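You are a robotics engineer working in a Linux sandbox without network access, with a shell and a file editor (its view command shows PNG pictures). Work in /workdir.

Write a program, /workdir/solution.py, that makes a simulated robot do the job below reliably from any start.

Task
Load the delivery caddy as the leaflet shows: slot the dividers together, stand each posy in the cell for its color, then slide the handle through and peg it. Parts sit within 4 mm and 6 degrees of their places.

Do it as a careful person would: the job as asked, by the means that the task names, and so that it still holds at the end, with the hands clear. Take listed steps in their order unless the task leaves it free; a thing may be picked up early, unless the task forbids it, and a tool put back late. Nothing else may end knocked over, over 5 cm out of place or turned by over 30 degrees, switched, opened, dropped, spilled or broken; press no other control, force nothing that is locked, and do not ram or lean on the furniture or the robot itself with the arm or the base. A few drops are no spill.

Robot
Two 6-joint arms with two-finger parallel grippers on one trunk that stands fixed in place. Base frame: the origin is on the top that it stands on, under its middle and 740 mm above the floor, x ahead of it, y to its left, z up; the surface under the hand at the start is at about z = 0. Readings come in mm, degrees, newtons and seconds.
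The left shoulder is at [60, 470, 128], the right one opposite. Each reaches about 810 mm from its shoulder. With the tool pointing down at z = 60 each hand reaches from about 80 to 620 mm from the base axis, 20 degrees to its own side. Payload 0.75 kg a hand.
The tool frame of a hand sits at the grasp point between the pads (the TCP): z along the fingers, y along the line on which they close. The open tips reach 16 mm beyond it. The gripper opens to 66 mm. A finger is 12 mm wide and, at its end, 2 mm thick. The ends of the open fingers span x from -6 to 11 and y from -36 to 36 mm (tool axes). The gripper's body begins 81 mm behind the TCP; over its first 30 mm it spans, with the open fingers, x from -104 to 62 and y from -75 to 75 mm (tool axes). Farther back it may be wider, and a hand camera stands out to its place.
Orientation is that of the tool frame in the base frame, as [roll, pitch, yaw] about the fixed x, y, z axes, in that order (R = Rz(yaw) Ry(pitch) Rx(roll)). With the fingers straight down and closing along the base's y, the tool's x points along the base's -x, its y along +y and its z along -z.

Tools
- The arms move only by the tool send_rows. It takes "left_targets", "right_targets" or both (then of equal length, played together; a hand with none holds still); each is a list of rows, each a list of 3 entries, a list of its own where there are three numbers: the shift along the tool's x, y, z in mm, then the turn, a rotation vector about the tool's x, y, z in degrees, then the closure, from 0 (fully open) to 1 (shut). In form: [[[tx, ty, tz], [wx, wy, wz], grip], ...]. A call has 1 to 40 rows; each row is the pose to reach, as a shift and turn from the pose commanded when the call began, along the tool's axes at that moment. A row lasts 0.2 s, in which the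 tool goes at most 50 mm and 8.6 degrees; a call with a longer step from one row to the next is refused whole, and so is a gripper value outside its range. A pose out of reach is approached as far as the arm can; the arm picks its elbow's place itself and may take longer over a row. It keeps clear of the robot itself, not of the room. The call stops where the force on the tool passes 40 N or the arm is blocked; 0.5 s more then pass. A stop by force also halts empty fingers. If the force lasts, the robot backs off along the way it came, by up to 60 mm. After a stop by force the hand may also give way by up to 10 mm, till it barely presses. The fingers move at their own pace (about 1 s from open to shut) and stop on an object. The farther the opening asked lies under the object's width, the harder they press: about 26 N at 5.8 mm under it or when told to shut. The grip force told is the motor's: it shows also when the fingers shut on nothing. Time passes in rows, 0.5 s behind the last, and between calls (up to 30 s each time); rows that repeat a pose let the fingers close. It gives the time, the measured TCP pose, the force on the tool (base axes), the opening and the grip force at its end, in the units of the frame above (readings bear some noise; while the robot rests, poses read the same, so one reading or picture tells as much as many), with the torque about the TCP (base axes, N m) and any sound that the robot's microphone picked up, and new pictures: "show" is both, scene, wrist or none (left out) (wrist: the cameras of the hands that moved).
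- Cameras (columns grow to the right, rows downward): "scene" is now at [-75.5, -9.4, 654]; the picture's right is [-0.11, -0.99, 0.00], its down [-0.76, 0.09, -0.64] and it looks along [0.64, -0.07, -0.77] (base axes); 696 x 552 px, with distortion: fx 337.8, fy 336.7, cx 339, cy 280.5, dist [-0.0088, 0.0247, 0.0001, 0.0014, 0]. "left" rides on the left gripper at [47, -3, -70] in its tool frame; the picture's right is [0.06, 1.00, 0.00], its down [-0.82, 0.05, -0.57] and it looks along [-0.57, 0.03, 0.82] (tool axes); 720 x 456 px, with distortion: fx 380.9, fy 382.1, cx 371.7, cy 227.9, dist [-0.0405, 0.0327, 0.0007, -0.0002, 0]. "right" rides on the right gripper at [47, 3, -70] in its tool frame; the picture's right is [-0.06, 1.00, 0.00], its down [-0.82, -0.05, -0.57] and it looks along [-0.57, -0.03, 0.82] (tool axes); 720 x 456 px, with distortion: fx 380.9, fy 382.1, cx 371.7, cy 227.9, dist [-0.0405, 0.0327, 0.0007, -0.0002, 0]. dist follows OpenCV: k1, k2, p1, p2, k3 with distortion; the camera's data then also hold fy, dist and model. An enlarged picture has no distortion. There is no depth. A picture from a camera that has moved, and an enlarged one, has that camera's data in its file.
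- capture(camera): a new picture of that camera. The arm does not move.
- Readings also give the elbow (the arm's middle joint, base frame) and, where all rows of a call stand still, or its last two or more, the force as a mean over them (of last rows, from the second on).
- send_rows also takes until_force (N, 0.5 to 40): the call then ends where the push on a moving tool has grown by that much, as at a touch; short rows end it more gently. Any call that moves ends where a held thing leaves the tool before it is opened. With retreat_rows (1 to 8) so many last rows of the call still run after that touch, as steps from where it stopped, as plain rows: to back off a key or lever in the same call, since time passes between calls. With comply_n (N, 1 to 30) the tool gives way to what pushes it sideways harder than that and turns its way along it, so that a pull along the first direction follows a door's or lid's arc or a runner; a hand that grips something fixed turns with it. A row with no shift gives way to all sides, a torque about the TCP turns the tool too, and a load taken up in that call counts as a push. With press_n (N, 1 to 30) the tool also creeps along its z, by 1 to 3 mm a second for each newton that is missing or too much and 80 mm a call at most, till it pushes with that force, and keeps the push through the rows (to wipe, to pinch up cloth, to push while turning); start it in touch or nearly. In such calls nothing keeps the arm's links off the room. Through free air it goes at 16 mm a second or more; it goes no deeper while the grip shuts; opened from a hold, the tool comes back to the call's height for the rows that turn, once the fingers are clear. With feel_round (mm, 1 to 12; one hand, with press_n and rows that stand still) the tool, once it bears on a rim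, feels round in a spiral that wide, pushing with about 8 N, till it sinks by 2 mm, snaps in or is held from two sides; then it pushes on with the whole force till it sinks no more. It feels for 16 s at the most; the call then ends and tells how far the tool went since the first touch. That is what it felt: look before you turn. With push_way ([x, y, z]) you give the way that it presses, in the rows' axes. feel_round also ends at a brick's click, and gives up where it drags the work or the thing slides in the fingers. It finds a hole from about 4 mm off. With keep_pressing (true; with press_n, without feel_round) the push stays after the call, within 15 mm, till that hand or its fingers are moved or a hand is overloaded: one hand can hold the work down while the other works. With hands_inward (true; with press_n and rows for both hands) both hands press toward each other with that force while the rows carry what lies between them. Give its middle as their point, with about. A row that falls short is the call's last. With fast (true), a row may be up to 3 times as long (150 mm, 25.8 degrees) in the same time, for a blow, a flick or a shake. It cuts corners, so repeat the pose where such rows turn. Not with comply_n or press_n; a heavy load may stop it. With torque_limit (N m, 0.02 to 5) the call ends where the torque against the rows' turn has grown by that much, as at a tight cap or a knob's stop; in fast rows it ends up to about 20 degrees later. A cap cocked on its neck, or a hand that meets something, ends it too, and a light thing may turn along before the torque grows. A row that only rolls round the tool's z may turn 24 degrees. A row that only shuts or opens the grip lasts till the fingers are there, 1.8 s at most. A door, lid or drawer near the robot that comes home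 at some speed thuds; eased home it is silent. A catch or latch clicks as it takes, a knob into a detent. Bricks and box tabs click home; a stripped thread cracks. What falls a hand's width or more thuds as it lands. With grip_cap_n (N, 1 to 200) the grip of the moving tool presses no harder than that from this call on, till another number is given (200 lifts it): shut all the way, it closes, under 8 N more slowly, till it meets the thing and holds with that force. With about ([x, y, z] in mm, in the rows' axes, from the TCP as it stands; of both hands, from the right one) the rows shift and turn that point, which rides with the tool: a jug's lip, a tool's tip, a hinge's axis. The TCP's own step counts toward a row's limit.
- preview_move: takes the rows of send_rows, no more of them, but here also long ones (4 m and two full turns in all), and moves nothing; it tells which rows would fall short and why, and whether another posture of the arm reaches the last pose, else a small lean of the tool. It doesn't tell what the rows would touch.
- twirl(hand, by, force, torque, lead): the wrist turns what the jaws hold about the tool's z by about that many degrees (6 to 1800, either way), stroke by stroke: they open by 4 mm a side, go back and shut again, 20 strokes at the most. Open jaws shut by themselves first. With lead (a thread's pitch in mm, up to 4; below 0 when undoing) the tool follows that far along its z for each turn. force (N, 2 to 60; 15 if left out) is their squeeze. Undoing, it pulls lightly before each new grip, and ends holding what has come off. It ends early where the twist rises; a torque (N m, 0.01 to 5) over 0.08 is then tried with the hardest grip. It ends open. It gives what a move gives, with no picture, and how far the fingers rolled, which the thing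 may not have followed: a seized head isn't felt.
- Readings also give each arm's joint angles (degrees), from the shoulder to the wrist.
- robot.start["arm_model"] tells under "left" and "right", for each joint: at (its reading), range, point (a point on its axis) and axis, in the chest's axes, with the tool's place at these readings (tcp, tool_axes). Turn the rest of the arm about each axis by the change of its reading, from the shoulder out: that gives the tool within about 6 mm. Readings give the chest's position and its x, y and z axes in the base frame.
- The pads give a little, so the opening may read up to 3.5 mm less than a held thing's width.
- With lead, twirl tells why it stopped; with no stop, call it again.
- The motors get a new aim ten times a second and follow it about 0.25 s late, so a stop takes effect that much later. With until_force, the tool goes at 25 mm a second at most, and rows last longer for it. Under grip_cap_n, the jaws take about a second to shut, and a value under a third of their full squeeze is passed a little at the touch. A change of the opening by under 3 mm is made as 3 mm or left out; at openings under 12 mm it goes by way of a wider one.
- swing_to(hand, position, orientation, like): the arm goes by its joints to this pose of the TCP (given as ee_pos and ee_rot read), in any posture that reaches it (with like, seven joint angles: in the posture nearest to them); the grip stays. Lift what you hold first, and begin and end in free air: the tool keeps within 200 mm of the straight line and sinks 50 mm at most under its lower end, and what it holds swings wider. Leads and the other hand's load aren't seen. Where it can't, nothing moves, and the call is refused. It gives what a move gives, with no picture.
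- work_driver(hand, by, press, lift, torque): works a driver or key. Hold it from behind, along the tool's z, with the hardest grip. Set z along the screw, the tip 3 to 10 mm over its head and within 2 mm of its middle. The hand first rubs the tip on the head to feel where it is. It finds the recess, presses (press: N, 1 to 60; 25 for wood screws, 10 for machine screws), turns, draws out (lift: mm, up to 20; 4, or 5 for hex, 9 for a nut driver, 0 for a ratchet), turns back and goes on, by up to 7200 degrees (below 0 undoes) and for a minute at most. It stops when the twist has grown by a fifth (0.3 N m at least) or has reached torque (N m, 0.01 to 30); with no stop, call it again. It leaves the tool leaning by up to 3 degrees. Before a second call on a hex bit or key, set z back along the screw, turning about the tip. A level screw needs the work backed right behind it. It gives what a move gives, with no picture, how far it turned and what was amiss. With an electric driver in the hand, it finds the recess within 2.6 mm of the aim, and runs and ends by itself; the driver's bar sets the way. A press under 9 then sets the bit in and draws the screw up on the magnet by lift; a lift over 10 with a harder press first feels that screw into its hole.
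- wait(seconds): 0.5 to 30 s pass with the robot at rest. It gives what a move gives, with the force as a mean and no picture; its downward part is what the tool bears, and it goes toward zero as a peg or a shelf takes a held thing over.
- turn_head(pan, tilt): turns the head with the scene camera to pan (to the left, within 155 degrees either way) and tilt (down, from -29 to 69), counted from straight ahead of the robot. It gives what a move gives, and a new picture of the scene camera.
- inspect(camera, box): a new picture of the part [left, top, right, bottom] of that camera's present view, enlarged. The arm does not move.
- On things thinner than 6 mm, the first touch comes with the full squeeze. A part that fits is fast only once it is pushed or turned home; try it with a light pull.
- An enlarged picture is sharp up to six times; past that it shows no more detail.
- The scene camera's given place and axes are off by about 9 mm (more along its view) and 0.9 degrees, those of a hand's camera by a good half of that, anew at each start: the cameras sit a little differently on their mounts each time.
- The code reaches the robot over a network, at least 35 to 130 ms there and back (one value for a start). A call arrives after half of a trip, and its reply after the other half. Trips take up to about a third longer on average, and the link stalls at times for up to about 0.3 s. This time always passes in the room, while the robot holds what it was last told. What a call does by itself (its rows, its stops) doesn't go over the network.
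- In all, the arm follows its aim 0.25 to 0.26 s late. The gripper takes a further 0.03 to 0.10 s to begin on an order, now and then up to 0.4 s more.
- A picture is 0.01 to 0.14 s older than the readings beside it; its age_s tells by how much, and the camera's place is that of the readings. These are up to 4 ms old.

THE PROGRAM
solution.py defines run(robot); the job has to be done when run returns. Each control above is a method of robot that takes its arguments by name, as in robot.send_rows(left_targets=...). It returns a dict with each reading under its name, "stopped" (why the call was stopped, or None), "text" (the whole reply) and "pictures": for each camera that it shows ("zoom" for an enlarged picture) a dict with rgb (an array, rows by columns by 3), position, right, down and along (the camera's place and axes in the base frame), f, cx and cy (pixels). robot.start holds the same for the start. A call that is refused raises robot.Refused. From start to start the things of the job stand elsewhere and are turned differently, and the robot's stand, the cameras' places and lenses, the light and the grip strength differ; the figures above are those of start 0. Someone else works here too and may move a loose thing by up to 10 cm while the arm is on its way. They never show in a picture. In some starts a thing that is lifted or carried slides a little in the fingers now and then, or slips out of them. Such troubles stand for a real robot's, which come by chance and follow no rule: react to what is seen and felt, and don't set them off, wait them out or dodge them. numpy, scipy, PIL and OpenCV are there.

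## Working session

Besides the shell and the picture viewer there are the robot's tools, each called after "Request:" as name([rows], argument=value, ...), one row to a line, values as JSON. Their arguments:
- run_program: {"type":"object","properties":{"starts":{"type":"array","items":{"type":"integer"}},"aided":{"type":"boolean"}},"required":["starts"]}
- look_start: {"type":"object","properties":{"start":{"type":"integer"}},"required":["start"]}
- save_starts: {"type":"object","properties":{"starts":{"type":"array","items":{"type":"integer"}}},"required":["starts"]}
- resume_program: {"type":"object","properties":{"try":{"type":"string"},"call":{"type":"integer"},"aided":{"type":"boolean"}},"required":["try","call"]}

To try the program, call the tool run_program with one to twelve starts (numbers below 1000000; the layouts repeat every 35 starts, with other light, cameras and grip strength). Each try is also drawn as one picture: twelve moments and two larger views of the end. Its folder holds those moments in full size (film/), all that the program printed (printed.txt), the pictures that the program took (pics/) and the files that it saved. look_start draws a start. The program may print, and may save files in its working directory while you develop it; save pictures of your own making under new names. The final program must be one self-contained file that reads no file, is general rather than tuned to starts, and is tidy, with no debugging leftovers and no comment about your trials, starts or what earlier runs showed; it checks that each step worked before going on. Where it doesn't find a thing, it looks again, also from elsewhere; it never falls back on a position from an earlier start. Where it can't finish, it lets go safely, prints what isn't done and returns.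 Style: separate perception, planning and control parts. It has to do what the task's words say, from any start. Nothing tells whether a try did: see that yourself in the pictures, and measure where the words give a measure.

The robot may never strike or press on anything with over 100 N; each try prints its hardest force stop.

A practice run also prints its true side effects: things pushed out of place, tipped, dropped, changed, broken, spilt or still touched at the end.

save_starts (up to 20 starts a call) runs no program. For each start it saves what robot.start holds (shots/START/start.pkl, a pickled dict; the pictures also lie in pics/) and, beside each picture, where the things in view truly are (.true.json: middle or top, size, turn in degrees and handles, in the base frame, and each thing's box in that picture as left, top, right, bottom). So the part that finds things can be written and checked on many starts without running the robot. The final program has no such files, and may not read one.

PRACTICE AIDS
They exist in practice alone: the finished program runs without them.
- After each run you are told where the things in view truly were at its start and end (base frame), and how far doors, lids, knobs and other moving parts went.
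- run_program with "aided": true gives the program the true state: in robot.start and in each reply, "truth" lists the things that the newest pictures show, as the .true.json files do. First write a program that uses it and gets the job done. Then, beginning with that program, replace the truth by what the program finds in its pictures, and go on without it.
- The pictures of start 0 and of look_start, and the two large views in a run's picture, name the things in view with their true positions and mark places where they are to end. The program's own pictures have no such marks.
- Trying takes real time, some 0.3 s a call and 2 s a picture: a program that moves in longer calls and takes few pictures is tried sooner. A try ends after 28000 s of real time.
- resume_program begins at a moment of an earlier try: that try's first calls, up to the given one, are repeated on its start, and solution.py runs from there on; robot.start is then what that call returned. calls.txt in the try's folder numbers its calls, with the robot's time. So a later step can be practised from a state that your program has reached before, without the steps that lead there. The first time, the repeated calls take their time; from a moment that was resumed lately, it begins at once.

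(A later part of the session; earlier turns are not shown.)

```bash
cd /workdir/dev; cat src/b_kit.py src/h_control.py
```

```text
# ======================================================================================
# The kit. The caddy's frame has x along it to the robot's right and y across it, away.
# ======================================================================================
FLOOR = 10.0                    # top of the caddy's floor
RIM = 57.0                      # top of its long walls
POST_INNER, POST_OUTER, POST_TOP = 126.0, 136.0, 174.0
PITCH = 63.0                    # from one short divider to the next
ROW = 31.5                      # from the long divider to the middle of a cell
HANDLE_HEIGHT = 152.0
DIVIDER_HEIGHT = 44.0
BAR_HALF, PEG_HOLE = 168.0, 146.0
SHANK = 26.0
POSY_HEIGHT = 124.0


def caddy_shape():
    edges, pieces, blocks = [], [cuboid(-136, 136, -70, 70, 0, FLOOR)], [block(-136, 136, -70, 70, 0, FLOOR)]
    outline = [(70, 2), (70, RIM), (20, 77), (20, 168), (14, POST_TOP)]
    eye = 9.75
    low, high = HANDLE_HEIGHT - eye, HANDLE_HEIGHT + eye
    for s in (1, -1):
        a, b = s * POST_INNER, s * POST_OUTER
        edges += prism_edges(prism(mirrored(outline), 0, a, b)) + prism_edges(cuboid(a, b, -eye, eye, low, high))
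        pieces += [prism(mirrored(outline[:3]), 0, a, b), prism(mirrored([(20, high)] + outline[3:]), 0, a, b),
                   cuboid(a, b, -20, 20, 50, low), cuboid(a, b, eye, 20, 50, 168), cuboid(a, b, -eye, -20, 50, 168),
                   cuboid(-136, 136, s * 62, s * 70, 0, RIM - 0.5)]
        edges += [((-126, s * y, z), (126, s * y, z)) for y, z in ((70, 2), (70, RIM - 0.5), (62, RIM - 0.5), (62, FLOOR))]
        edges += [((a, -62, FLOOR), (a, 62, FLOOR))] + [((a, y, FLOOR), (a, y, RIM)) for y in (62, -62)]
        blocks += [block(a, b, -20, 20, 0, POST_TOP), block(a, b, -70, 70, 0, 66), block(a, b, -45, 45, 0, 77),
                   block(-136, 136, s * 62, s * 70, 0, RIM)]
    return Shape(edges, pieces, blocks)


def divider_shape(half, notches, up):
    """Its frame is in the middle of the lower edge, x along it. Notches open upward or downward."""
    notched = [(x + dx, z) for x in notches
               for dx, z in ((-4.6, 44), (-2.6, 40), (-2.6, 22), (2.6, 22), (2.6, 40), (4.6, 44))]
    outline = [(x, z if up else 44 - z) for x, z in [(half, 0), (-half, 0), (-half, 44)] + notched + [(half, 44)]]
    cuts = [-half - 2.6] + list(notches) + [half + 2.6]
    pieces = [cuboid(a + 2.6, b - 2.6, -2, 2, 0, 44) for a, b in zip(cuts, cuts[1:])]
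    pieces.append(cuboid(-half, half, -2, 2, 0 if up else 44, 22))
    balls = [(x, 0, z, 2) for x in np.linspace(2 - half, half - 2, int(half / 6)) for z in (2, 22, 42)]
    return Shape(prism_edges(prism(outline, 1, -2, 2)), pieces, [block(-half, half, -2, 2, 0, 44)], balls, 2.0)


def bar_shape():
    """Its frame is in its middle, x along it, z along the peg holes."""
    body, tips = (prism(mirrored([(r, -r), (r, r)]), 0, -x, x) for r, x in ((9, BAR_HALF - 9), (6, BAR_HALF)))
    edges = prism_edges(body)[8:] + prism_edges(tips)[:8] + list(zip(body, tips))
    for x, z in itertools.product((PEG_HOLE, -PEG_HOLE), (9, -9)):
        edges += ring_edges(circle(5.3, z) + x * X)
    balls = [(x, y, z, 3) for x in np.linspace(-165, 165, 25) for y in (6, -6) for z in (6, -6)]
    return Shape(edges, [np.vstack([body, tips])], [block(-BAR_HALF, BAR_HALF, -9, 9, -9, 9)], balls)


def peg_shape():
    """Its frame is under the head; the shank points along -z."""
    head, shank = [(7.9, 0), (7.9, 18.7), (6.4, 20)], [(2.1, -SHANK), (3.9, 5.4 - SHANK), (3.9, 0)]
    return TurnedShape([(0, -SHANK), *shank, *head, (0, 20)], head[:1], [head, shank],
                       [drum(8, 0, 20), drum(4, -SHANK, 0)],
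                       [(0, 0, 12, 8), (0, 0, 8, 8), (0, 0, -6, 4), (0, 0, -14, 4), (0, 0, -22, 4)], 1.0)


def posy_shape():
    """Its frame is under the vase."""
    body, neck = [(25.5, 0), (26, 3), (26, 43.3), (14, 60.7)], [(14, 60.7), (14, 77.7)]
    lip, rose = [(14, 77.7), (16, 82)], [(14, 82), (21, 100), (22, 114), (15, POSY_HEIGHT)]
    balls = [(0, 0, 27, 26), (0, 0, 66, 16), (0, 0, 103, 21)] + [(*p, 8) for z in (8, 37) for p in circle(18, z, 10)]
    return TurnedShape([(0, 0), *body, *lip, (0, 82)], lip[1:], [body, neck, lip, rose],
                       [drum(26, 0, 46), drum(19, 0, 54), drum(16, 0, 88), globe(21, 104)], balls, 2.0)


def rack_shape():
    """Its frame is on the table under its middle, x along the grooves."""
    rails = [(38.6, 49.5), (2.6, 33.4), (-33.4, -2.6), (-49.5, -38.6)]
    boxes = [(-135, 135, a, b, 6, 16) for a, b in rails] + [(-135, 135, -49.5, 49.5, 0, 6)]
    pieces = [cuboid(*box) for box in boxes]
    return Shape([e for p in pieces for e in prism_edges(p)], pieces, [block(*box) for box in boxes], spacing=5.0)


def peg_block_shape():
    box = (-45, 45, -17, 17, 0, 34)
    holes = [edge for x in (24, -24) for edge in ring_edges(circle(5, 34, 12) + x * X)]
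    return Shape(prism_edges(cuboid(*box)) + holes, [cuboid(*box)], [block(*box)], fill(box, 5, 25))


SHAPES = {"caddy": caddy_shape(), "long divider": divider_shape(125.5, (-PITCH, 0, PITCH), True),
          "short divider": divider_shape(61.5, (0,), False), "bar": bar_shape(), "peg": peg_shape(),
          "posy": posy_shape(), "rack": rack_shape(), "peg block": peg_block_shape()}
PACKING = [("long divider", shift(0, 36, 6))] + [("short divider", shift(x, y, 6)) for x, y in ((-75, 0), (75, 0), (0, -36))]

BACK_ROW = ("yellow", "pink", "white", "purple")        # from left to right, as on the leaflet
FRONT_ROW = ("pink", "white", "purple", "yellow")

Step = namedtuple("Step", "name kind colour seat")
HANDLE = Step("the handle", "bar", None, shift(0, 0, HANDLE_HEIGHT))
STEPS = (
    [Step("the long divider", "long divider", None, shift(0, 0, FLOOR))]
    + [Step(f"the {name} short divider", "short divider", None, flat_pose(x, 0, 90, FLOOR))
       for name, x in (("right", PITCH), ("middle", 0), ("left", -PITCH))]
    + [Step(f"the {colours[i]} posy of the {name} row", "posy", colours[i], shift((i - 1.5) * PITCH, y, FLOOR))
       for name, colours, y in (("back", BACK_ROW, ROW), ("front", FRONT_ROW, -ROW)) for i in (0, 1, 3, 2)]
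    + [HANDLE]
    + [Step(f"the {name} peg", "peg", None, shift(x, 0, HANDLE_HEIGHT + 8.3))
       for name, x in (("left", -PEG_HOLE), ("right", PEG_HOLE))])


class Thing:
    """Something on the table or in a hand, with the pose in which it was last seen, if any."""

    def __init__(self, kind, pose=None, colour=None, shape=None, carrier=None, seat=None):
        self.kind, self.pose, self.colour = kind, pose, colour
        self.shape = shape or SHAPES[kind]
        self.carrier, self.seat = carrier, seat     # the rack or caddy that it sits in, and its pose there

    @property
    def position(self):
        return self.pose[:3, 3]

    @property
    def corners(self):
        return apply(self.pose, self.shape.corners)

    def __str__(self):
        return f"{self.colour} {self.kind}" if self.colour else self.kind


# ======================================================================================
# Control
# ======================================================================================
class Stopped(Setback):
    """The robot ended a call early."""


class Arm:
    """Drives one arm along joint paths, allowing for the friction and the sag of its joints."""

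    ROW_SHIFT, ROW_TURN, ROWS = 49.0, 8.5, 40
    BEARING = 20.0              # a force, in newtons, that is more than the joints' friction

    def __init__(self, rig, hand):
        self.rig, self.hand = rig, hand
        self.command = self.read_pose()
        self.model = ArmModel(hand, inv(self.command) @ told_pose(rig.robot.start["pictures"][hand]))
        self.closure = 0.0
        self.load = np.zeros(6)         # lasting part of the command's offset, per joint
        self.wander = np.zeros(6)       # passing part
        self.held, self.hold = None, None   # the thing in the fingers and its pose in the tool's frame
        self.taken_from = None          # the pose in which that thing rested
        self.standoff = 0.0             # how far the hand backs away from it
        self.stops = []                 # joint readings at which the arm did not get on
        self.in_step = False            # whether self.command is known to be the robot's own

    def read_pose(self):
        pose = shift(self.rig.readings[self.hand + "_ee_pos"])
        pose[:3, :3] = Rotation.from_euler("xyz", self.rig.readings[self.hand + "_ee_rot"], degrees=True).as_matrix()
        return pose

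    @property
    def q(self):
        coarse = np.delete(self.rig.readings[self.hand + "_joint angles"], 2)
        fine = self.model.solve(self.read_pose())
        return 0.7 * fine + 0.3 * coarse if np.all(np.abs(fine - coarse) < 1) else coarse

    @property
    def pose(self):
        return self.model.tool(self.q)

    @property
    def opening(self):
        return self.rig.readings[self.hand + "_opening"]

    def parts(self):
        return self.model.parts(self.q, self.opening)

    def send(self, commands, **options):
        """Plays commanded poses as rows, dividing steps that are too long for one."""
        poses = []
        for before, after in zip([self.command] + list(commands), commands):
            step = twist_of(inv(before) @ after)
            n = int(max(norm(step[:3]) / self.ROW_SHIFT, norm(step[3:]) / self.ROW_TURN)) + 1
            poses += list(between(before, after, np.arange(1, n + 1) / n))
        for first in range(0, len(poses), self.ROWS):
            part = np.array(poses[first:first + self.ROWS])
            rows = [[t[:3].tolist(), t[3:].tolist(), self.closure] for t in twist_of(inv(self.command) @ part).round(4)]
            reply = self.rig.call("send_rows", **{self.hand + "_targets": rows}, **options)
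            self.command = part[-1]
            stopped = reply["stopped"] or ("out of reach" if "out of reach" in reply["text"] else None)
            if stopped:
                self.rig.call("wait", seconds=0.6)      # fingers that have lost their thing take that long to shut
                self.command, self.in_step = self.model.chain(self.q + self.model.friction(self.q)[0])[2], False
            if self.held and self.opening < 1.2:
                thing, self.held = self.held, None
                thing.pose = None
                raise Stopped(f"the {thing} slipped out of the {self.hand} hand")
            if stopped:
                self.stops.append(self.q)
                raise Stopped(f"the {self.hand} arm stopped: {stopped}")

    def resynchronise(self):
        """Gives the arm an absolute command where it is; only in free air."""
        self.command = self.model.chain(self.q + self.model.friction(self.q)[0])[2]
        self.rig.call("swing_to", hand=self.hand, position=self.command[:3, 3].tolist(),
                      orientation=Rotation.from_matrix(self.command[:3, :3]).as_euler("xyz", degrees=True).tolist(),
                      like=list(self.rig.readings[self.hand + "_joint angles"]))
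        self.in_step = True

    def follow(self, path, rest=0, learn=True):
        """Moves through joint readings, one a row. Each joint is commanded at the edge of its
        friction band on the side that it goes to; what is left over at the end is learnt."""
        start, path = self.q, np.atleast_2d(path)
        if np.isnan(path).any():
            raise Setback(f"a pose is out of the {self.hand} arm's reach")
        way = np.clip(np.diff(np.vstack([start, path]), axis=0) / 0.04, -1, 1)
        middle, half = self.model.friction(path)
        wander = np.outer(0.88 ** np.arange(1, len(path) + 1), self.wander)
        commands = list(self.model.chain(path + middle + way * half + self.load + wander)[2])
        self.wander = wander[-1]
        self.send(commands + commands[-1:] * rest)
        if learn:
            short = np.clip(path[-1] - self.q, -1.5, 1.5)
            self.wander = self.wander + 0.7 * short
            self.load = np.clip(self.load + 0.08 * short, -0.6, 0.6)

    def travel(self, legs):
        """Goes along the legs of a route, easing into and out of each; slowly where the arm is stretched out."""
        rows = []
        for leg in legs:
            tools = self.model.tool(leg)
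            steps = twist_of(inv(tools[:-1]) @ tools[1:])
            pace = np.maximum(norm(steps[:, :3], axis=1) / 38, norm(steps[:, 3:], axis=1) / 7.5) * (1.3 if self.held else 1)
            pace *= np.interp(leg[1:, 2], (35, 50), (2.5, 1))
            done = np.r_[0, np.cumsum(pace + 1e-9)]
            speed = np.convolve(np.ones(int(done[-1]) + 1), (0.25, 0.4, 0.25, 0.08, 0.02))
            rows += list(np.array([np.interp(np.cumsum(speed) / speed.sum() * done[-1], done, q) for q in leg.T]).T)
        self.follow(rows)

    def glide(self, pose, step=12.0, spin=5.0, rest=0, learn=True):
        """Moves the tool straight to the pose; slowly near the shoulder, where the arm is stiff."""
        gap = twist_of(inv(self.pose) @ pose)
        step = min(step, max(2.5, (norm(pose[:2, 3] - self.model.shoulder[:2]) / 85) ** 2))
        n = int(max(norm(gap[:3]) / step, norm(gap[3:]) / spin)) + 1
        self.follow(self.model.joints(between(self.pose, pose, np.arange(1, n + 1) / n)), rest, learn)

    def settle(self, pose, tolerance, points, tries):
        """Corrects till the points of the tool's frame are within the tolerance of where the pose
        has them, or till the hand bears on something."""
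        for _ in range(tries):
            off = np.abs(apply(self.pose, points) - apply(pose, points)).max()
            if off <= tolerance and norm(turn_of(inv(self.pose) @ pose)) < 1.2:
                return
            self.glide(pose)
            if norm(self.rig.readings[self.hand + "_wrist_force"]) > self.BEARING:
                return

    def wiggle(self, pose, way, radius):
        """Circles round the pose, across the way, so that what the hand pushes can find its opening."""
        across = np.linalg.svd([way])[2][1:]
        angles, radii = np.arange(17) * np.pi / 4, radius * np.interp(np.arange(17), (0, 5, 14, 16), (0.4, 1, 1, 0))
        offsets = radii[:, None] * np.c_[np.cos(angles), np.sin(angles)] @ across
        self.follow(self.model.joints(np.array([shift(offset) @ pose for offset in offsets])), learn=False)

    def rest(self):
        self.send([self.command])

    def open_on_the_way(self, opening):
        self.closure = float(np.clip(1 - opening / FULL_OPENING, 0, 1))

    def set_opening(self, opening, **options):
        self.open_on_the_way(opening)
        self.send([self.command] * 2, **options)


class Rig:
    """The robot: its latest readings, its arms and its cameras."""

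    def __init__(self, robot):
        self.robot, self.readings = robot, robot.start
        self.arms = {hand: Arm(self, hand) for hand in HANDS}
        self.scene_mount = np.eye(4)
        self.lenses = {name: View(p, told_pose(p)) for name, p in robot.start["pictures"].items()}

    def call(self, name, **arguments):
        try:
            reply = getattr(self.robot, name)(**arguments)
        except self.robot.Refused as refusal:
            raise Setback(f"the robot refused: {refusal}") from refusal
        if "left_ee_pos" in reply:
            self.readings = reply
            for arm in self.arms.values():
                if arm.held:
                    arm.held.pose = arm.pose @ arm.hold
        return reply

    def held(self):
        return [arm.held for arm in self.arms.values() if arm.held]

    def other(self, arm):
        return next(a for a in self.arms.values() if a is not arm)

    def place_view(self, camera, view):
        """Gives the view its true pose and marks what the robot hides in it."""
        if camera == "scene":
            view.pose = view.told @ self.scene_mount
        else:
            model = self.arms[camera].model
            view.pose = model.tool(model.joints_of_picture(view.told)) @ model.camera
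        return view

    def fixtures(self):
        return [Thing("pole", np.eye(4), shape=CAMERA_POLE)] + [arm.model.foot() for arm in self.arms.values()]

    def mask_robot(self, view):
        parts = self.fixtures()
        for arm in self.arms.values():
            for part in arm.parts():
                near = norm(part.position - view.eye) < 120
                if part.kind == "finger" and arm.held and not near:
                    view.fingers.append(part)
                elif part.kind != "hand" or not near:
                    parts.append(part)
        for part in parts:
            distance = max(norm(part.position - view.eye), 60)
            for piece in part.shape.pieces:
                view.cover(apply(part.pose, piece), (1.5 if distance < 150 else 3) * view.focal[0] / distance, view.blind)
        return view

    def lens(self, camera, q=None):
        """A view that tells where the camera sees things now, or would with its arm at these joints."""
        lens, arm = self.lenses[camera], self.arms.get(camera)
        lens.pose = arm.model.tool(arm.q if q is None else q) @ arm.model.camera if arm else lens.told @ self.scene_mount
        return lens

    def look(self, camera, points=None, border=12.0):
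        """A picture from the camera; with points, enlarged to them and a border (mm) round them."""
        lens = self.lens(camera)
        picture = None
        if points is not None and lens.depth(points).min() > 20:
            pixels, rim = lens.project(points), border * lens.focal[0] / lens.depth(points).mean()
            low, high = np.clip(pixels.min(0) - rim, 0, lens.size), np.clip(pixels.max(0) + rim, 0, lens.size)
            part = max(((high - low) / lens.size).max(), 1 / 6 if camera == "scene" else 1 / 3)
            if part < 0.85:
                low = np.clip((low + high - part * lens.size) / 2, 0, (1 - part) * lens.size)
                box = np.rint(np.r_[low, low + part * lens.size]).astype(int).tolist()
                picture = self.call("inspect", camera=camera, box=box)["pictures"]["zoom"]
        if picture is None:
            picture = self.call("capture", camera=camera)["pictures"][camera]
        return self.mask_robot(self.place_view(camera, View(picture, None)))

    def panorama(self, columns=3, rows=2):
        """One sharp view of the whole working area, joined from enlarged pictures."""
        lens = self.lens("scene")
        area = lens.project([(x, y, z) for x, reach, z in ((-40, 380, 0), (130, 600, 0), (700, 600, 200)) for y in (reach, -reach)])
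        low, high = np.clip(area.min(0), 0, lens.size), np.clip(area.max(0), 0, lens.size)
        tile = lens.size * ((high - low) / (columns, rows) / lens.size).max() * 1.06
        corners = itertools.product(np.linspace(low[0], high[0] - tile[0], columns), np.linspace(low[1], high[1] - tile[1], rows))
        pictures = [self.call("inspect", camera="scene", box=np.rint(np.r_[c, c + tile]).astype(int).tolist())["pictures"]["zoom"]
                    for c in corners]
        f = 900.0
        cx, cy = (lens.centre - low - 4) * f / lens.focal
        size = ((high - low - 8) * f / lens.focal).astype(int)
        rgb = np.zeros((*size[::-1], 3), np.uint8)
        for p in pictures:
            k = f / p["f"]
            warp = np.array([[k, 0, cx - 0.5 - k * (p["cx"] - 0.5)], [0, k, cy - 0.5 - k * (p["cy"] - 0.5)]])
            part = cv2.warpAffine(np.asarray(p["rgb"]), warp, size, flags=cv2.INTER_CUBIC, borderMode=cv2.BORDER_REPLICATE)
            inside = cv2.warpAffine(np.ones(np.shape(p["rgb"])[:2], np.uint8), warp, size, flags=cv2.INTER_NEAREST) > 0
            shared = inside & rgb.any(2)
            gain = (rgb[shared].sum(0) + 1.0) / (part[shared].sum(0) + 1.0)
            rgb[inside] = np.clip(part[inside] * gain + 0.5, 0, 255)
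        return self.mask_robot(self.place_view("scene", View({**pictures[0], "rgb": rgb, "f": f, "cx": cx, "cy": cy}, None)))

    def aim_head(self, pan, tilt):
        picture = self.call("turn_head", pan=pan, tilt=tilt)["pictures"]["scene"]
        self.lenses["scene"] = View(picture, told_pose(picture))
```

```bash
cd /workdir/dev; cat src/g_plan.py
```

```text
# ======================================================================================
# Planning: how each part can be held and how it goes in
# ======================================================================================
Grips = namedtuple("Grips", "poses widths prices symmetries force lift")
Stage = namedtuple("Stage", "pose look tolerance")
Offers = namedtuple("Offers", "prices postures")    # of holding a thing, for each symmetry and grip
Pick = namedtuple("Pick", "arm grip width")
Insert = namedtuple("Insert", "arm stages")
Lay = namedtuple("Lay", "arm pose")
HandOver = namedtuple("HandOver", "arm pose pick")


def grip(point, lean, overhang, roll=0.0):
    """The tool's pose in a thing's frame, the fingertips reaching past the point by the overhang."""
    return shift(point) @ turn(X * roll) @ pointing(0, lean) @ shift(-PAD_X, 0, overhang - 16)


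def grips_from(entries, symmetries, force, lift):
    """From (pose, width, price) entries; lift is how far the thing is first raised straight up."""
    return Grips(*(np.array(column) for column in zip(*entries)), symmetries, force, lift)


def divider_grips(places):
    upright = [(grip((x, 0, 34), lean, 8), 4, abs(x) / 100 + (lean / 60) ** 2)
               for x in places for lean in range(-30, 61, 15)]
    flat = [(grip((x, 0, 22), lean, 0.5, roll), DIVIDER_HEIGHT, 3 + abs(x) / 100 + abs(lean) / 20)
            for x in places for lean in (0, 20) for roll in (90, -90)]
    return grips_from(upright + flat, rotations(2, [0, 180]), 200, 50)


GRIPS = {
    "long divider": divider_grips((-84, -42, -21, 21, 42, 84)),
    "short divider": divider_grips((-36, -24, 24, 36)),
    "posy": grips_from([(grip((0, 0, 69.5), lean, 8), 28, price) for lean, price in
                        ((0, 1.0), (45, 0), (55, 0), (65, 0.1), (80, 0.3))], rotations(2, range(0, 360, 10)), 20, 50),
    "bar": grips_from([(grip((x, 0, 0), lean, 5), 18, (lean / 60) ** 2) for x in (153, -153) for lean in range(-30, 46, 15)],
                      np.array([turn(180 * axis) for axis in (0 * X, X, Y, Z)]), 200, 35),
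    "peg": grips_from([(grip((0, 0, 11), side * lean, 4), 16, 0.2 * (side < 0)) for lean in range(50, 131, 10) for side in (1, -1)]
                      + [(grip((0, 0, -3), 0, 4, roll), SHANK + 20, 4) for roll in (90, -90)], rotations(2, range(0, 360, 10)), 20, 22),
    "peg block": grips_from([(turn(Z * yaw) @ grip((x, 0, 27), lean, 5), 34, 0) for yaw in (0, 180)
                             for x in (-30, 0, 30) for lean in range(-30, 61, 15)], rotations(2, [0]), 20, 35),
}


def standoff(thing, grips):
    """How far behind each grip the open hand is clear of the thing, and stops to look."""
    return np.where((thing.kind == "posy") & (grips[..., 2, 2] < -0.9), 80.0, 55.0)


def ways_in(step, bar):
    """The alternative ways to a step's seat: stages of the thing's pose in the caddy's frame. At
    some the cameras look; at those with a tolerance it hangs free and is brought that close.
    The bar's pose in that frame is given once it is threaded."""
    def stage(*offset, look=False, tolerance=None, spin=(0, 0, 0)):
        return Stage(step.seat @ shift(offset) @ turn(spin), look, tolerance)

    if step.kind == "long divider":     # lowered askew past the posts, then swung in above the ribs
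        return [[stage(0, 0, 72, spin=Z * skew), stage(0, 0, 52, spin=Z * skew * 0.7, tolerance=1.2),
                 stage(0, 0, 51, look=True, tolerance=1.4), stage(0, 0, 35), stage(0, 0, 22, look=True), stage(0, 0, -0.5)]
                for skew in (20, -20)]
    if step.kind == "short divider":    # one corner dips in and feels for its wall, then the other follows
        return [[stage(3 * s, 0, 66, spin=dip), stage(3 * s, 0, 57, spin=dip, tolerance=1.2), stage(2.5 * s, 0, 49, spin=dip),
                 stage(0.3 * s, 0, 47.5, spin=dip, tolerance=1.1), stage(-2 * s, 0, 44, spin=dip),
                 stage(-2 * s, 0, 35, spin=dip / 5), stage(0, 0, 30, look=True), stage(0, 0, 14), stage(0, 0, -0.5)]
                for s, dip in ((1, -5 * Y), (-1, 5 * Y))]
    if step.kind == "posy":
        return [[stage(0, 0, 72), stage(0, 0, 52, tolerance=1.5), stage(0, 0, 36),
                 stage(0, 0, 3.5, look=True, tolerance=1.2), stage(0, 0, -1)]]
    if step.kind == "bar":
        ways = [[stage(s * 326, 0, 0), stage(s * 309, 0, 0, tolerance=1.6), stage(s * 292, 0, 0),
                 stage(s * 280, 0, 0, look=True), stage(s * 200, 0, 0), stage(s * 130, 0, 0), stage(s * 60, 0, 0, look=True),
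                 stage(s * 47, 0, 0, tolerance=1.8), stage(s * 30, 0, 0), stage(s * 18, 0, 0, look=True),
                 stage(0, 0, 0, tolerance=1.5)] for s in (1, -1)]
        if bar is None:
            return ways
        return [[stage(bar[0, 3], 0, 0)] + [ahead for ahead in ways[int(bar[0, 3] < 0)] if abs(ahead.pose[0, 3]) <= abs(bar[0, 3])]]
    side, bar = np.sign(step.seat[0, 3]), HANDLE.seat if bar is None else bar
    x, y, z = bar[:3, 3] + PEG_HOLE * side * np.sign(bar[0, 0]) * bar[:3, 0] + 9 * Z - step.seat[:3, 3]
    return [[stage(x + side * 6, y, z + 46), stage(x, y, z + 31, tolerance=1.1), stage(x, y, z + 15, look=True),
             stage(0, y, z)]]


# ======================================================================================
# Planning: postures, clearance, routes and the next move
# ======================================================================================
def strain(q):
    """How awkward postures are: 0 for easy ones, infinite where the arm must not go."""
    least, low = np.array([[-70, -70, 27, -160, 12, -165], [-40, -25, 50, -100, 30, -135]])
    high, most = np.array([[110, 55, 138, 100, 100, 135], [140, 66, 162, 160, 117, 165]])
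    beyond = np.maximum((low - q) / (low - least), (q - high) / (most - high)).clip(0, None)
    return np.where((beyond <= 1).all(-1), 2 * (beyond ** 2).sum(-1), np.inf)


def hand_balls(opening):
    """Centres, for each opening given, and radii of the balls that stand for a hand."""
    balls = np.vstack([FINGERS[1].balls, FINGERS[-1].balls, HAND_BODY.balls])
    sides = np.repeat([0.5, -0.5, 0], [len(FINGERS[1].balls)] * 2 + [len(HAND_BODY.balls)])
    return balls[:, :3] + np.multiply.outer(opening, np.outer(sides, Y)), balls[:, 3]


def clearance(centres, radii, obstacles, enough=25.0):
    """The least gap between each set of balls and the obstacles, counted up to what is enough."""
    radii = np.broadcast_to(radii, centres.shape[:-1])
    gaps, reach = np.full(radii.shape, enough), radii[..., None] + enough
    low, high = (centres - reach).reshape(-1, 3).min(0), (centres + reach).reshape(-1, 3).max(0)
    for thing in obstacles:
        shape = thing.shape
        box = apply(thing.pose, cuboid(*np.c_[shape.low, shape.high].ravel()))
        if (box.max(0) > low).all() and (box.min(0) < high).all():
            local = (centres - thing.position) @ thing.pose[:3, :3]
            near = ((local > shape.low - reach) & (local < shape.high + reach)).all(-1)
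            gaps[near] = np.minimum(gaps[near], shape.distance(local[near]) - radii[near])
    return gaps.min(-1)


class Planner:
    """Chooses arms, grips and routes in the scene as it was last seen."""

    DETOUR = 3.0                # the price of setting a thing down or handing it over on the way
    SLIP = 0.12                 # how far a carried thing may swing in the fingers, in radians
    ROOM = np.array([18.0, 20.0, 140.0])    # kept in transit from things, from clutter and from the table

    def __init__(self, rig, scene):
        self.rig, self.scene, self.random = rig, scene, np.random.default_rng(0)

    def obstacles(self, but=None):
        return self.rig.fixtures() + [thing for thing in self.scene.things if thing is not but]

    def gaps(self, arm, q, opening, obstacles, load=None):
        """Gaps of the arm at these joints to the obstacles, to unknown clutter and to the table."""
        upper, fore, tool = (arm.model.base @ link for link in arm.model.chain(q + arm.model.errors[:6]))
        centres, radii = hand_balls(opening)
        own = clearance(apply(arm.model.chain(q)[2], centres), radii, [Thing("no go", np.eye(4), shape=NO_GO)])
        if load:
            carried = apply(arm.hold, load.shape.balls[:, :3])
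            swollen = load.shape.balls[:, 3] + self.SLIP * norm(carried, axis=1)
            upper_arm = Thing("upper arm", np.eye(4), shape=UPPER_ARM_BODY)
            own = np.minimum(own, clearance(apply(inv(upper) @ tool, carried), swollen, [upper_arm]))
            centres, radii = np.vstack([centres, carried]), np.r_[radii, swollen]
        centres = np.concatenate([apply(tool, centres), apply(fore, FOREARM_BODY.balls[:, :3])], axis=-2)
        radii = np.r_[radii, FOREARM_BODY.balls[:, 3]]
        return np.stack([np.minimum(clearance(centres, radii, obstacles), own),
                         (self.scene.clutter.distance(centres) - radii).min(-1), (centres[..., 2] - radii).min(-1)], -1)

    def offers(self, arm, thing, poses, grips, widths):
        """What it costs to take the thing through the poses, the open hand coming or going at the last."""
        carried = np.array(poses) @ (GRIPS[thing.kind].symmetries[:, None] @ grips)[:, :, None]
        backed = carried[:, :, -1:] @ np.array([[shift(-f * far * Z) for f in (0.33, 0.66, 1)] for far in standoff(thing, grips)])
        paths = np.concatenate([carried, backed], axis=2)
        q, slant = arm.model.joints(paths), np.abs(paths[..., -1, 2, 1])
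        prices = (strain(q) + sum(4 * np.exp(-(norm(q - stop, axis=-1) / 25) ** 2) for stop in arm.stops)).max(-1) + 8 * slant
        fit = np.isfinite(prices) & (np.ptp(q, axis=-2).max(-1) < 100) & ((paths @ [0, 0, -100, 1])[..., 2].min(-1) > 50)
        fit &= slant < 0.6 + paths[..., -1, 2, 3] / 800
        prices[~fit] = np.inf
        if fit.any():
            opening = np.broadcast_to(open_for(widths), fit.shape)[fit][:, None]
            things, clutter, table = self.gaps(arm, q[fit], opening, self.obstacles(but=thing)).min(1).T
            crowding = 4 * np.exp(-things.clip(-3, None) / 3) + (10 - clutter).clip(0, None) / 8
            prices[fit] += np.where((things > -2) & (table > -1), crowding + 6 * (things < 0.5), np.inf)
        return Offers(prices, np.nan_to_num(q[:, :, 0]))

    def lift(self, thing):
        """The shift by which the thing is first raised; a threaded bar stays in its posts."""
        return shift((0 if thing is self.scene.bar and self.scene.threaded_bar() is not None else GRIPS[thing.kind].lift) * Z)

    def rest_offers(self, arm, thing, pose, grips, widths):
        return self.offers(arm, thing, [self.lift(thing) @ pose, pose], grips, widths)

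    def way_offers(self, arm, thing, ways, grips, widths):
        """The offers of all the ways, one after the other."""
        offers = [self.offers(arm, thing, [self.scene.caddy.pose @ stage.pose for stage in way[:-1:2] + way[-1:]], grips, widths)
                  for way in ways]
        return Offers(*(np.vstack(column) for column in zip(*offers)))

    def free_spots(self, thing):
        """Poses in which the thing can rest on bare table between the arms, well spread."""
        rest = LOOKS[thing.kind].rests[0]
        yaws = [0] if thing.kind == "posy" else range(0, 360, 45)
        places = np.array(list(itertools.product(range(100, 480, 15), range(-240, 241, 15))))
        poses = np.array([[flat_pose(x, y, yaw) @ rest for yaw in yaws] for x, y in places])
        centres, radii = apply(poses, thing.shape.balls[:, :3]), thing.shape.balls[:, 3]
        room = np.minimum(clearance(centres, radii, self.obstacles(but=thing), 40.0),
                          (self.scene.clutter.distance(centres) - radii).min(-1))
        merit, chosen = room.max(1) - 0.1 * np.abs(places[:, 1]) - 0.05 * np.abs(places[:, 0] - 180), []
        for i in np.argsort(-merit):
            if len(chosen) < (10 if thing.kind == "posy" else 4) and all(norm(places[i] - places[j]) > 70 for j in chosen):
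                chosen.append(i)
        return poses[chosen][room[chosen] > 12]

    def next_move(self, thing, ways, directly=True):
        """The price of bringing the thing to the end of one of the ways, and the first move of that."""
        grips, arms = GRIPS[thing.kind], list(self.rig.arms.values())
        holder = next((arm for arm in arms if arm.held is thing), None)
        if holder:
            poses, widths = inv(holder.hold)[None], np.array([holder.opening])
            starts = {holder: Offers(np.zeros((1, 1)), holder.q[None, None])}
        else:
            poses, widths = grips.poses, grips.widths
            starts = self.pickups(thing, thing.pose, arms)
        options = [(np.inf, None, None)]
        for arm, start in starts.items() if directly else ():
            price, (s, e, g) = cheapest_carry(start, self.way_offers(arm, thing, ways, poses, widths))
            way, symmetry = ways[e // len(grips.symmetries)], grips.symmetries[e % len(grips.symmetries)]
            options.append((price, (s, g), Insert(arm, [stage._replace(pose=stage.pose @ symmetry) for stage in way])))
        if starts and min(option[0] for option in options) > min(s.prices.min() for s in starts.values()) + self.DETOUR:
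            ends = {arm: self.way_offers(arm, thing, ways, grips.poses, grips.widths) for arm in arms}
            detours = self.hand_overs if "divider" in thing.kind else self.stopovers
            if any(np.isfinite(end.prices).any() for end in ends.values()):
                options += detours(thing, starts, poses, widths, ends)
        price, index, move = min(options, key=lambda option: option[0])
        if move and not holder:
            move = Pick(move.arm, grips.symmetries[index[0]] @ poses[index[1]], widths[index[1]])
        return price, move

    def pickups(self, thing, pose, arms):
        """The offers of those arms that can take the thing from a resting pose."""
        grips = GRIPS[thing.kind]
        offers = {arm: self.rest_offers(arm, thing, pose, grips.poses, grips.widths) for arm in arms}
        return {arm: Offers(o.prices + grips.prices, o.postures) for arm, o in offers.items() if np.isfinite(o.prices).any()}

    def busy_parts(self, thing, move):
        """The arm's parts and the thing, at each of the poses between which the move takes place."""
        model, hold = move.arm.model, inv(move.grip) if isinstance(move, Pick) else move.arm.hold
        if isinstance(move, Insert):
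            poses = [self.scene.caddy.pose @ move.stages[i].pose for i in (0, -1)]
        else:
            poses = [shift(z * Z) @ (thing if isinstance(move, Pick) else move).pose for z in (0, 60)]
        return [part for pose in poses for part in
                [Thing(thing.kind, pose)] + model.parts(model.joints(pose @ inv(hold)), FULL_OPENING) if np.isfinite(part.pose).all()]

    def stopovers(self, thing, starts, poses, widths, ends):
        """Options of setting the thing down where it can be taken anew."""
        able = [arm for arm, end in ends.items() if np.isfinite(end.prices).any()]
        for spot in self.free_spots(thing):
            onward = min([20.0] + [cheapest_carry(again, ends[arm])[0] for arm, again in self.pickups(thing, spot, able).items()])
            for arm, start in starts.items():
                price, (s, e, g) = cheapest_carry(start, self.rest_offers(arm, thing, spot, poses, widths))
                yield price + onward + self.DETOUR, (s, g), Lay(arm, spot @ GRIPS[thing.kind].symmetries[e])

    def hand_overs(self, thing, starts, poses, widths, ends):
        """Options of passing the thing to the other hand, high above the table."""
        grips = GRIPS[thing.kind]
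        for (giver, start), yaw, roll in itertools.product(starts.items(), range(0, 180, 30), (0, 60, -60)):
            taker, station = self.rig.other(giver), flat_pose(240, 0, yaw, 260) @ turn(X * roll)
            given = self.offers(giver, thing, [station], poses, widths).prices + start.prices.min(0)
            taken = (self.offers(taker, thing, [station], grips.poses, grips.widths).prices
                     + np.minimum(ends[taker].prices.min(0), 20) + grips.prices)
            totals = given[:, :, None, None] + taken
            for index in np.argsort(totals, axis=None)[:min(150, np.isfinite(totals).sum())]:
                s, g, t, h = np.unravel_index(index, totals.shape)
                first, second = grips.symmetries[s] @ poses[g], grips.symmetries[t] @ grips.poses[h]
                centres, radii = hand_balls(open_for(grips.widths[h]))
                if clearance(apply(second, centres), radii, hand_parts(first, open_for(widths[g]))) > 12:
                    pick = Pick(taker, inv(grips.symmetries[s]) @ second, grips.widths[h])
                    yield (totals[s, g, t, h] + self.DETOUR, (start.prices[:, g].argmin(), g),
                           HandOver(giver, station @ grips.symmetries[s], pick))
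                    break

    def pick_price(self, thing):
        return min([np.inf] + [offers.prices.min() for offers in self.pickups(thing, thing.pose, self.rig.arms.values()).values()])

    def room_for(self, peg, block):
        """The moves, if any are needed, that shift the peg block a little so that the peg can be taken."""
        grips, home, balls = GRIPS[block.kind], block.pose, block.shape.balls
        options = [(self.pick_price(peg), ())]
        starts = self.pickups(block, home, self.rig.arms.values()) if options[0][0] > 2 * self.DETOUR else {}
        for (arm, start), offset, spin in itertools.product(starts.items(), circle(42, 0, 24), (-18, 0, 18)):
            spot = shift(offset) @ home @ turn(Z * spin)
            if clearance(apply(spot, balls[:, :3]), balls[:, 3], self.obstacles(but=block)) > 4:
                price, (_, _, g) = cheapest_carry(start, self.rest_offers(arm, block, spot, grips.poses, grips.widths))
                block.pose = spot
                options.append((price + self.pick_price(peg) + self.DETOUR, (Pick(arm, grips.poses[g], grips.widths[g]), Lay(arm, spot))))
                block.pose = home
        return min(options, key=lambda option: option[0])[1]

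    def viewpoints(self, arm, target, distances, yaws=(-180, 180), leans=(-20, 45), spins=(-150, 150)):
        """Postures, well clear of everything, in which the hand's camera sees the target past the fingers."""
        sight = unit([-0.33, 0, 0.94])
        yaw, lean, spin, distance = np.random.default_rng(0).uniform(*zip(yaws, leans, spins, distances), (1000, 4)).T
        poses = pointing(yaw, lean) @ np.array([turn(sight * angle) for angle in spin])
        poses[:, :3, 3] = target - np.einsum("nij,nj->ni", poses[:, :3, :3], arm.model.camera[:3, 3] + np.outer(distance, sight))
        q = arm.model.joints(poses)
        q = q[strain(q) < 0.5]
        return q[(self.gaps(arm, q, FULL_OPENING, self.obstacles()) >= (25, 30, 200)).all(1)] if len(q) else q

    def lookout(self, arm, busy):
        """A posture on the arm's own side from which its camera sees the caddy, well away from
        the other arm and the busy parts."""
        target, busy = self.scene.caddy.position.round(-1) + 80 * Z, [*busy, *self.rig.other(arm).parts()]
        q = self.viewpoints(arm, target, (430, 540), np.sort(np.multiply((-45, -100), arm.model.side)), (15, 42), (0, 0))
        centres, radii = hand_balls(FULL_OPENING)
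        aside = (arm.model.tool(q)[:, :3, 3] - target) * (1, arm.model.side, 1)
        q = q[np.argsort(strain(q) + norm(aside - (-150, 310, 220), axis=1) / 100)]
        return next((joints for joints in q if clearance(apply(arm.model.tool(joints), centres), radii, busy, 99.0) > 80),
                    arm.model.joints(arm.model.parked))

    def searching_postures(self):
        """Arms and postures that show the table from near by, first where the scene camera can't see it."""
        places = lattice(range(60, 661, 20), range(-480, 621, 20), [8])
        places = places[self.scene.clutter.distance(places + 120 * Z) > 0]
        places = places[clearance(places[:, None], 0.0, self.obstacles()) > 5]
        interest = np.where(self.rig.lens("scene").shows(places, self.obstacles()), 1.0, 8.0)
        nearby = norm(places[:, None] - places, axis=2) < 150
        for _ in range(10):
            middle = np.argmax(nearby @ interest)
            options = []
            for arm in self.rig.arms.values():
                for q in self.viewpoints(arm, places[middle], (320, 430))[:12]:
                    lens = self.rig.lens(arm.hand, q)
                    options.append((lens.shows(places, self.obstacles()) & (norm(places - lens.eye, axis=1) < 480), arm, q))
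            interest[nearby[middle]] *= 0.6
            if options:
                shown, arm, q = max(options, key=lambda option: interest @ option[0])
                interest[shown] *= 0.05
                yield arm, q

    def leg(self, arm, a, b):
        """Joint readings from a to b, a thing in the hand staying as high and as upright as at the ends."""
        fractions = np.linspace(0, 1, int(np.abs((b - a) * [1, 1, 1, 0.5, 0.5, 0.5]).max() / 1.2) + 3)
        q = a + np.outer(fractions, b - a)
        if arm.held and arm.held.kind != "peg":
            poses = arm.model.tool(q)
            poses[:, 2, 3] = np.linspace(poses[0, 2, 3], poses[-1, 2, 3], len(q))
            up = (poses @ arm.hold)[:, :3, 2]
            wanted = unit(up[0] + np.outer(fractions, up[-1] - up[0]))
            swing = unit(np.cross(up, wanted)) * np.arccos((up * wanted).sum(1).clip(-1, 1))[:, None]
            poses[:, :3, :3] = Rotation.from_rotvec(swing).as_matrix() @ poses[:, :3, :3]
            q = arm.model.joints(poses)
        return q

    def route(self, arm, goal):
        """Legs from where the arm is to the goal's joint readings, by a lazily checked roadmap."""
        ends = np.array([arm.q, goal])
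        if np.isnan(ends).any():
            raise Setback(f"a pose is out of the {arm.hand} arm's reach")
        obstacles = self.obstacles(but=arm.held) + self.rig.other(arm).parts()
        opening = max(arm.opening, FULL_OPENING * (1 - arm.closure))
        end_gaps, end_places = self.gaps(arm, ends, opening, obstacles, arm.held), arm.model.tool(ends)[:, :3, 3]
        steepest = max(120, ends[:, 4].max() + 1)

        def clear(q, care):
            if np.isnan(q).any() or np.abs(np.diff(q, axis=0)).max() > 12 or not 8 < q[:, 4].min() <= q[:, 4].max() < steepest:
                return False
            away = norm(arm.model.tool(q)[:, None, :3, 3] - end_places, axis=2)[..., None]
            needed = np.minimum((end_gaps - 2 + away * [0.08, 0.1, 0.6] * care).min(1), self.ROOM * care)
            return all((self.gaps(arm, q[::n], opening, obstacles, arm.held) >= needed[::n]).all() for n in (7, 1))

        along = arm.model.tool(np.nan_to_num(self.leg(arm, *ends)))
        anchors = along[np.linspace(0, len(along) - 1, 5).astype(int)]
        anchors[:, :3, 3] = 0
        anchors = list(zip(np.linspace(*end_places, 5), anchors))
        sway = (0, 0, 30) if arm.held and arm.held.kind == "posy" else (18, 18, 25)
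        for care, scattered, stride in ((1.0, 8, 1000), (1.0, 30, 60), (0.7, 50, 30), (0.4, 80, 20)):
            lifts = [shift(place + z * Z) @ pose for place, pose in anchors for z in (40, 80, 130, 190)]
            lifts += [shift(place) @ pose @ shift(-70 * Z) for place, pose in anchors]
            lifts += [shift(place + self.random.uniform((-150, -120, 20), (80, 120, 270))) @ turn(self.random.normal(0, sway)) @ pose
                      for place, pose in anchors * scattered]
            nodes = arm.model.joints(np.array(lifts))
            nodes = nodes[np.isfinite(strain(nodes))]
            nodes = np.vstack([ends] + [q for q in nodes if clear(np.array([q, q]), care)])
            lengths = norm((nodes[:, None] - nodes) * [1, 1, 1, 0.5, 0.5, 0.4], axis=2)
            lengths, legs = 12 + lengths + lengths ** 2 / stride, {}
            for _ in range(100 + 5 * scattered):
                reached, before = dijkstra(lengths, indices=0, return_predecessors=True)
                if np.isinf(reached[1]):
                    break
                hops, node = [], 1
                while node:
                    hops, node = [(before[node], node)] + hops, before[node]
                for i, j in [hop for hop in hops if hop not in legs]:
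                    legs[i, j] = self.leg(arm, nodes[i], nodes[j])
                    if not clear(legs[i, j], care):
                        lengths[i, j] = lengths[j, i] = np.inf
                        break
                else:
                    return [legs[hop] for hop in hops]
        raise Setback(f"there is no clear route for the {arm.hand} arm")


def open_for(width):
    """The opening with which the fingers come to a grip of that width, and leave it."""
    return np.interp(width, (4, 16, 18, 28, 46), (21, 29, 35, 51, 62))


def cheapest_carry(start, end):
    """The least price of carrying a thing from one set of offers to another, much turning being
    dear; and the index of its start, of its end and of its grip."""
    def windings(q):
        return np.stack([q[..., 5] + 0.8 * q[..., 3] - q[..., 0], 0.8 * q[..., 3]], -1) / 160

    prices = start.prices[:, None] + end.prices + ((windings(start.postures)[:, None] - windings(end.postures)) ** 2).sum(-1)
    return prices.min(), np.unravel_index(prices.argmin(), prices.shape)
```

```bash
cd /workdir/dev; cat src/f_detect.py; ls ../runs | tail -8; tail -40 ../runs/023*276*/out.txt | cut -c1-200
```

```text
# ======================================================================================
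# Perception: the table, and what stands on it
# ======================================================================================
TONES = np.array([[1 / 3, 1 / 3, 1 / 3], [1, -1, 0], [0, 1, -1]], np.float32).T


def tints(view):
    """Brightness, red over green and green over blue (logarithms) against the bare table's, which
    changes smoothly from place to place with the light; and that change from its usual look."""
    tones = view.log @ TONES
    size = view.size * 640 // view.size[0]
    small = cv2.GaussianBlur(cv2.resize(tones, size, interpolation=cv2.INTER_AREA), (0, 0), 1.0)
    pixels = (np.stack(np.meshgrid(*map(np.arange, size)), -1) + 0.5) * view.size / size - 0.5
    x, y = np.clip((view.on_level(pixels, 0)[:, :2] - (330, 0)) / (400, 700), -1, 1).T
    change = norm(np.hypot(cv2.Sobel(small, -1, 1, 0), cv2.Sobel(small, -1, 0, 1)) / (0.36, 0.09, 0.11), axis=2)
    smooth = (change < 1) & (np.maximum(abs(x), abs(y)) < 1).reshape(change.shape) & (view.at(view.blind, pixels) == 0)
    smooth = cv2.morphologyEx(smooth.astype(np.uint8), cv2.MORPH_OPEN, np.ones((3, 3)))
    _, labels, stats, _ = cv2.connectedComponentsWithStats(smooth, connectivity=4)
    if len(stats) < 2:
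        return 0 * tones, 0 * tones
    terms, sample = np.polynomial.legendre.legvander2d(x, y, (2, 4)), np.flatnonzero(smooth)[::5]
    a, b = terms[sample], small.reshape(-1, 3)[sample]
    weight = 1.0 * (labels.ravel()[sample] == 1 + stats[1:, 4].argmax())
    stiffness = np.diag([0] + [0.001] * 4 + [0.004] * 10)
    for slack in (2, 1.5, 1, 1, 1):
        table = np.linalg.solve(a.T @ (a * weight[:, None]) + stiffness * weight.sum(), a.T @ (b * weight[:, None]))
        weight = 1 / (1 + (((b - a @ table) / (0.2, 0.03, 0.04) / slack) ** 2).sum(1)) ** 2
    local = cv2.resize((terms @ table).reshape(small.shape).astype(np.float32), view.size)
    return tones - local, local - np.median(b[weight >= 0.3 * weight.max()], axis=0)


class Clutter:
    """The room that things other than the kit may take up: as much as their outlines allow."""

    LOW, CELLS, STEP = np.array([-100.0, -800.0, 5.0]), (100, 160, 40), 10.0
    TALLEST = 300.0

    def __init__(self):
        self.field = np.full(self.CELLS, self.TALLEST)

    def carve(self, view, things):
        tint = tints(view)[0]
        bare = (norm(tint[..., 1:] / (0.06, 0.08), axis=2) < 1) & (np.abs(tint[..., 0] + 0.2) < 0.45)
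        per_mm = view.focal[0] / 750
        known = view.blind.copy()
        for thing in things:
            for piece in thing.shape.pieces:
                view.cover(apply(thing.pose, piece), 6 * per_mm, known)
        strange = (~bare & (known == 0)).astype(np.uint8)
        for operation, width in ((cv2.MORPH_OPEN, 7), (cv2.MORPH_CLOSE, 24)):
            strange = cv2.morphologyEx(strange, operation, np.ones((int(width * per_mm) + 1,) * 2))
        points = self.LOW + self.STEP * np.moveaxis(np.indices(self.CELLS), 0, -1)
        pixels = view.project(points)
        possible = ((pixels[..., :1, :] > 0) & (pixels[..., :1, :] < view.size)).all(-1)
        off_the_feet = norm(np.abs(points[..., :2]) - SHOULDER[:2], axis=-1) > 130
        possible = possible & off_the_feet & (points[..., 0] > 0) & (points[..., 2] < self.TALLEST)
        seen, hidden = (np.cumprod(possible & (view.at(mask, pixels) > 0), axis=2).sum(2).astype(np.uint8)
                        for mask in (strange, strange | known))
        heights = np.minimum(hidden, cv2.dilate(seen, np.ones((3, 11))))
        solid = np.arange(self.CELLS[2]) < heights[..., None]
        solid[-1] = True
        self.field = self.STEP * np.where(solid, 0.5 - distance_transform_edt(solid), distance_transform_edt(~solid) - 0.5)

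    def distance(self, points):
        return map_coordinates(self.field, np.moveaxis((points - self.LOW) / self.STEP, -1, 0), order=1, mode="nearest")
022_start267
022_start269
023_start272
023_start276
023_start280
023_start283
023_start291
023_start302
   update 58 lost ['short divider'] moved []
   update 59 lost ['short divider'] moved []
   update 60 lost ['short divider'] moved []
   update 61 lost ['short divider'] moved []
Setback: a part is nowhere to be seen.
   RECOVER False call 355
   update 64 lost ['short divider'] moved []
   update 65 lost ['short divider'] moved []
== the left short divider t 850.8 real 971 call 370
   update 66 lost ['short divider'] moved []
   update 67 lost ['yellow posy', 'short divider'] moved []
   update 68 lost ['yellow posy', 'short divider'] moved []
   update 69 lost ['yellow posy', 'short divider'] moved []
   update 70 lost ['yellow posy', 'short divider'] moved []
   update 71 lost ['yellow posy', 'short divider'] moved []
   update 72 lost ['short divider'] moved [('yellow posy', [450.0, -165.0, -1.0])]
   update 73 lost ['short divider'] moved []
   update 74 lost ['short divider'] moved []
   update 75 lost ['short divider'] moved []
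   update 76 lost ['short divider'] moved []
Setback: a part is nowhere to be seen.
   RECOVER True call 402
   update 79 lost ['short divider'] moved []
   update 80 lost ['short divider'] moved []
== the left short divider t 971.5 real 1072 call 417
   update 81 lost ['short divider'] moved []
   update 82 lost ['yellow posy', 'short divider'] moved []
   update 83 lost ['yellow posy', 'short divider'] moved []
   update 84 lost ['yellow posy', 'short divider'] moved []
   update 85 lost ['yellow posy', 'short divider'] moved []
   update 86 lost ['yellow posy', 'short divider'] moved []
   update 87 lost ['short divider'] moved [('yellow posy', [450.0, -165.0, -0.0])]
   update 88 lost ['short divider'] moved []
   update 89 lost ['short divider'] moved []
   update 90 lost ['short divider'] moved []
   update 91 lost ['short divider'] moved []
Setback: a part is nowhere to be seen.
Giving up: too many setbacks.
Not done: the left short divider, the yellow posy of the back row, the pink posy of the back row, the purple posy of the back row, the white posy of the back row, the pink posy of the front row, the w
done 450 246 1155 (0.94, 1047)
```

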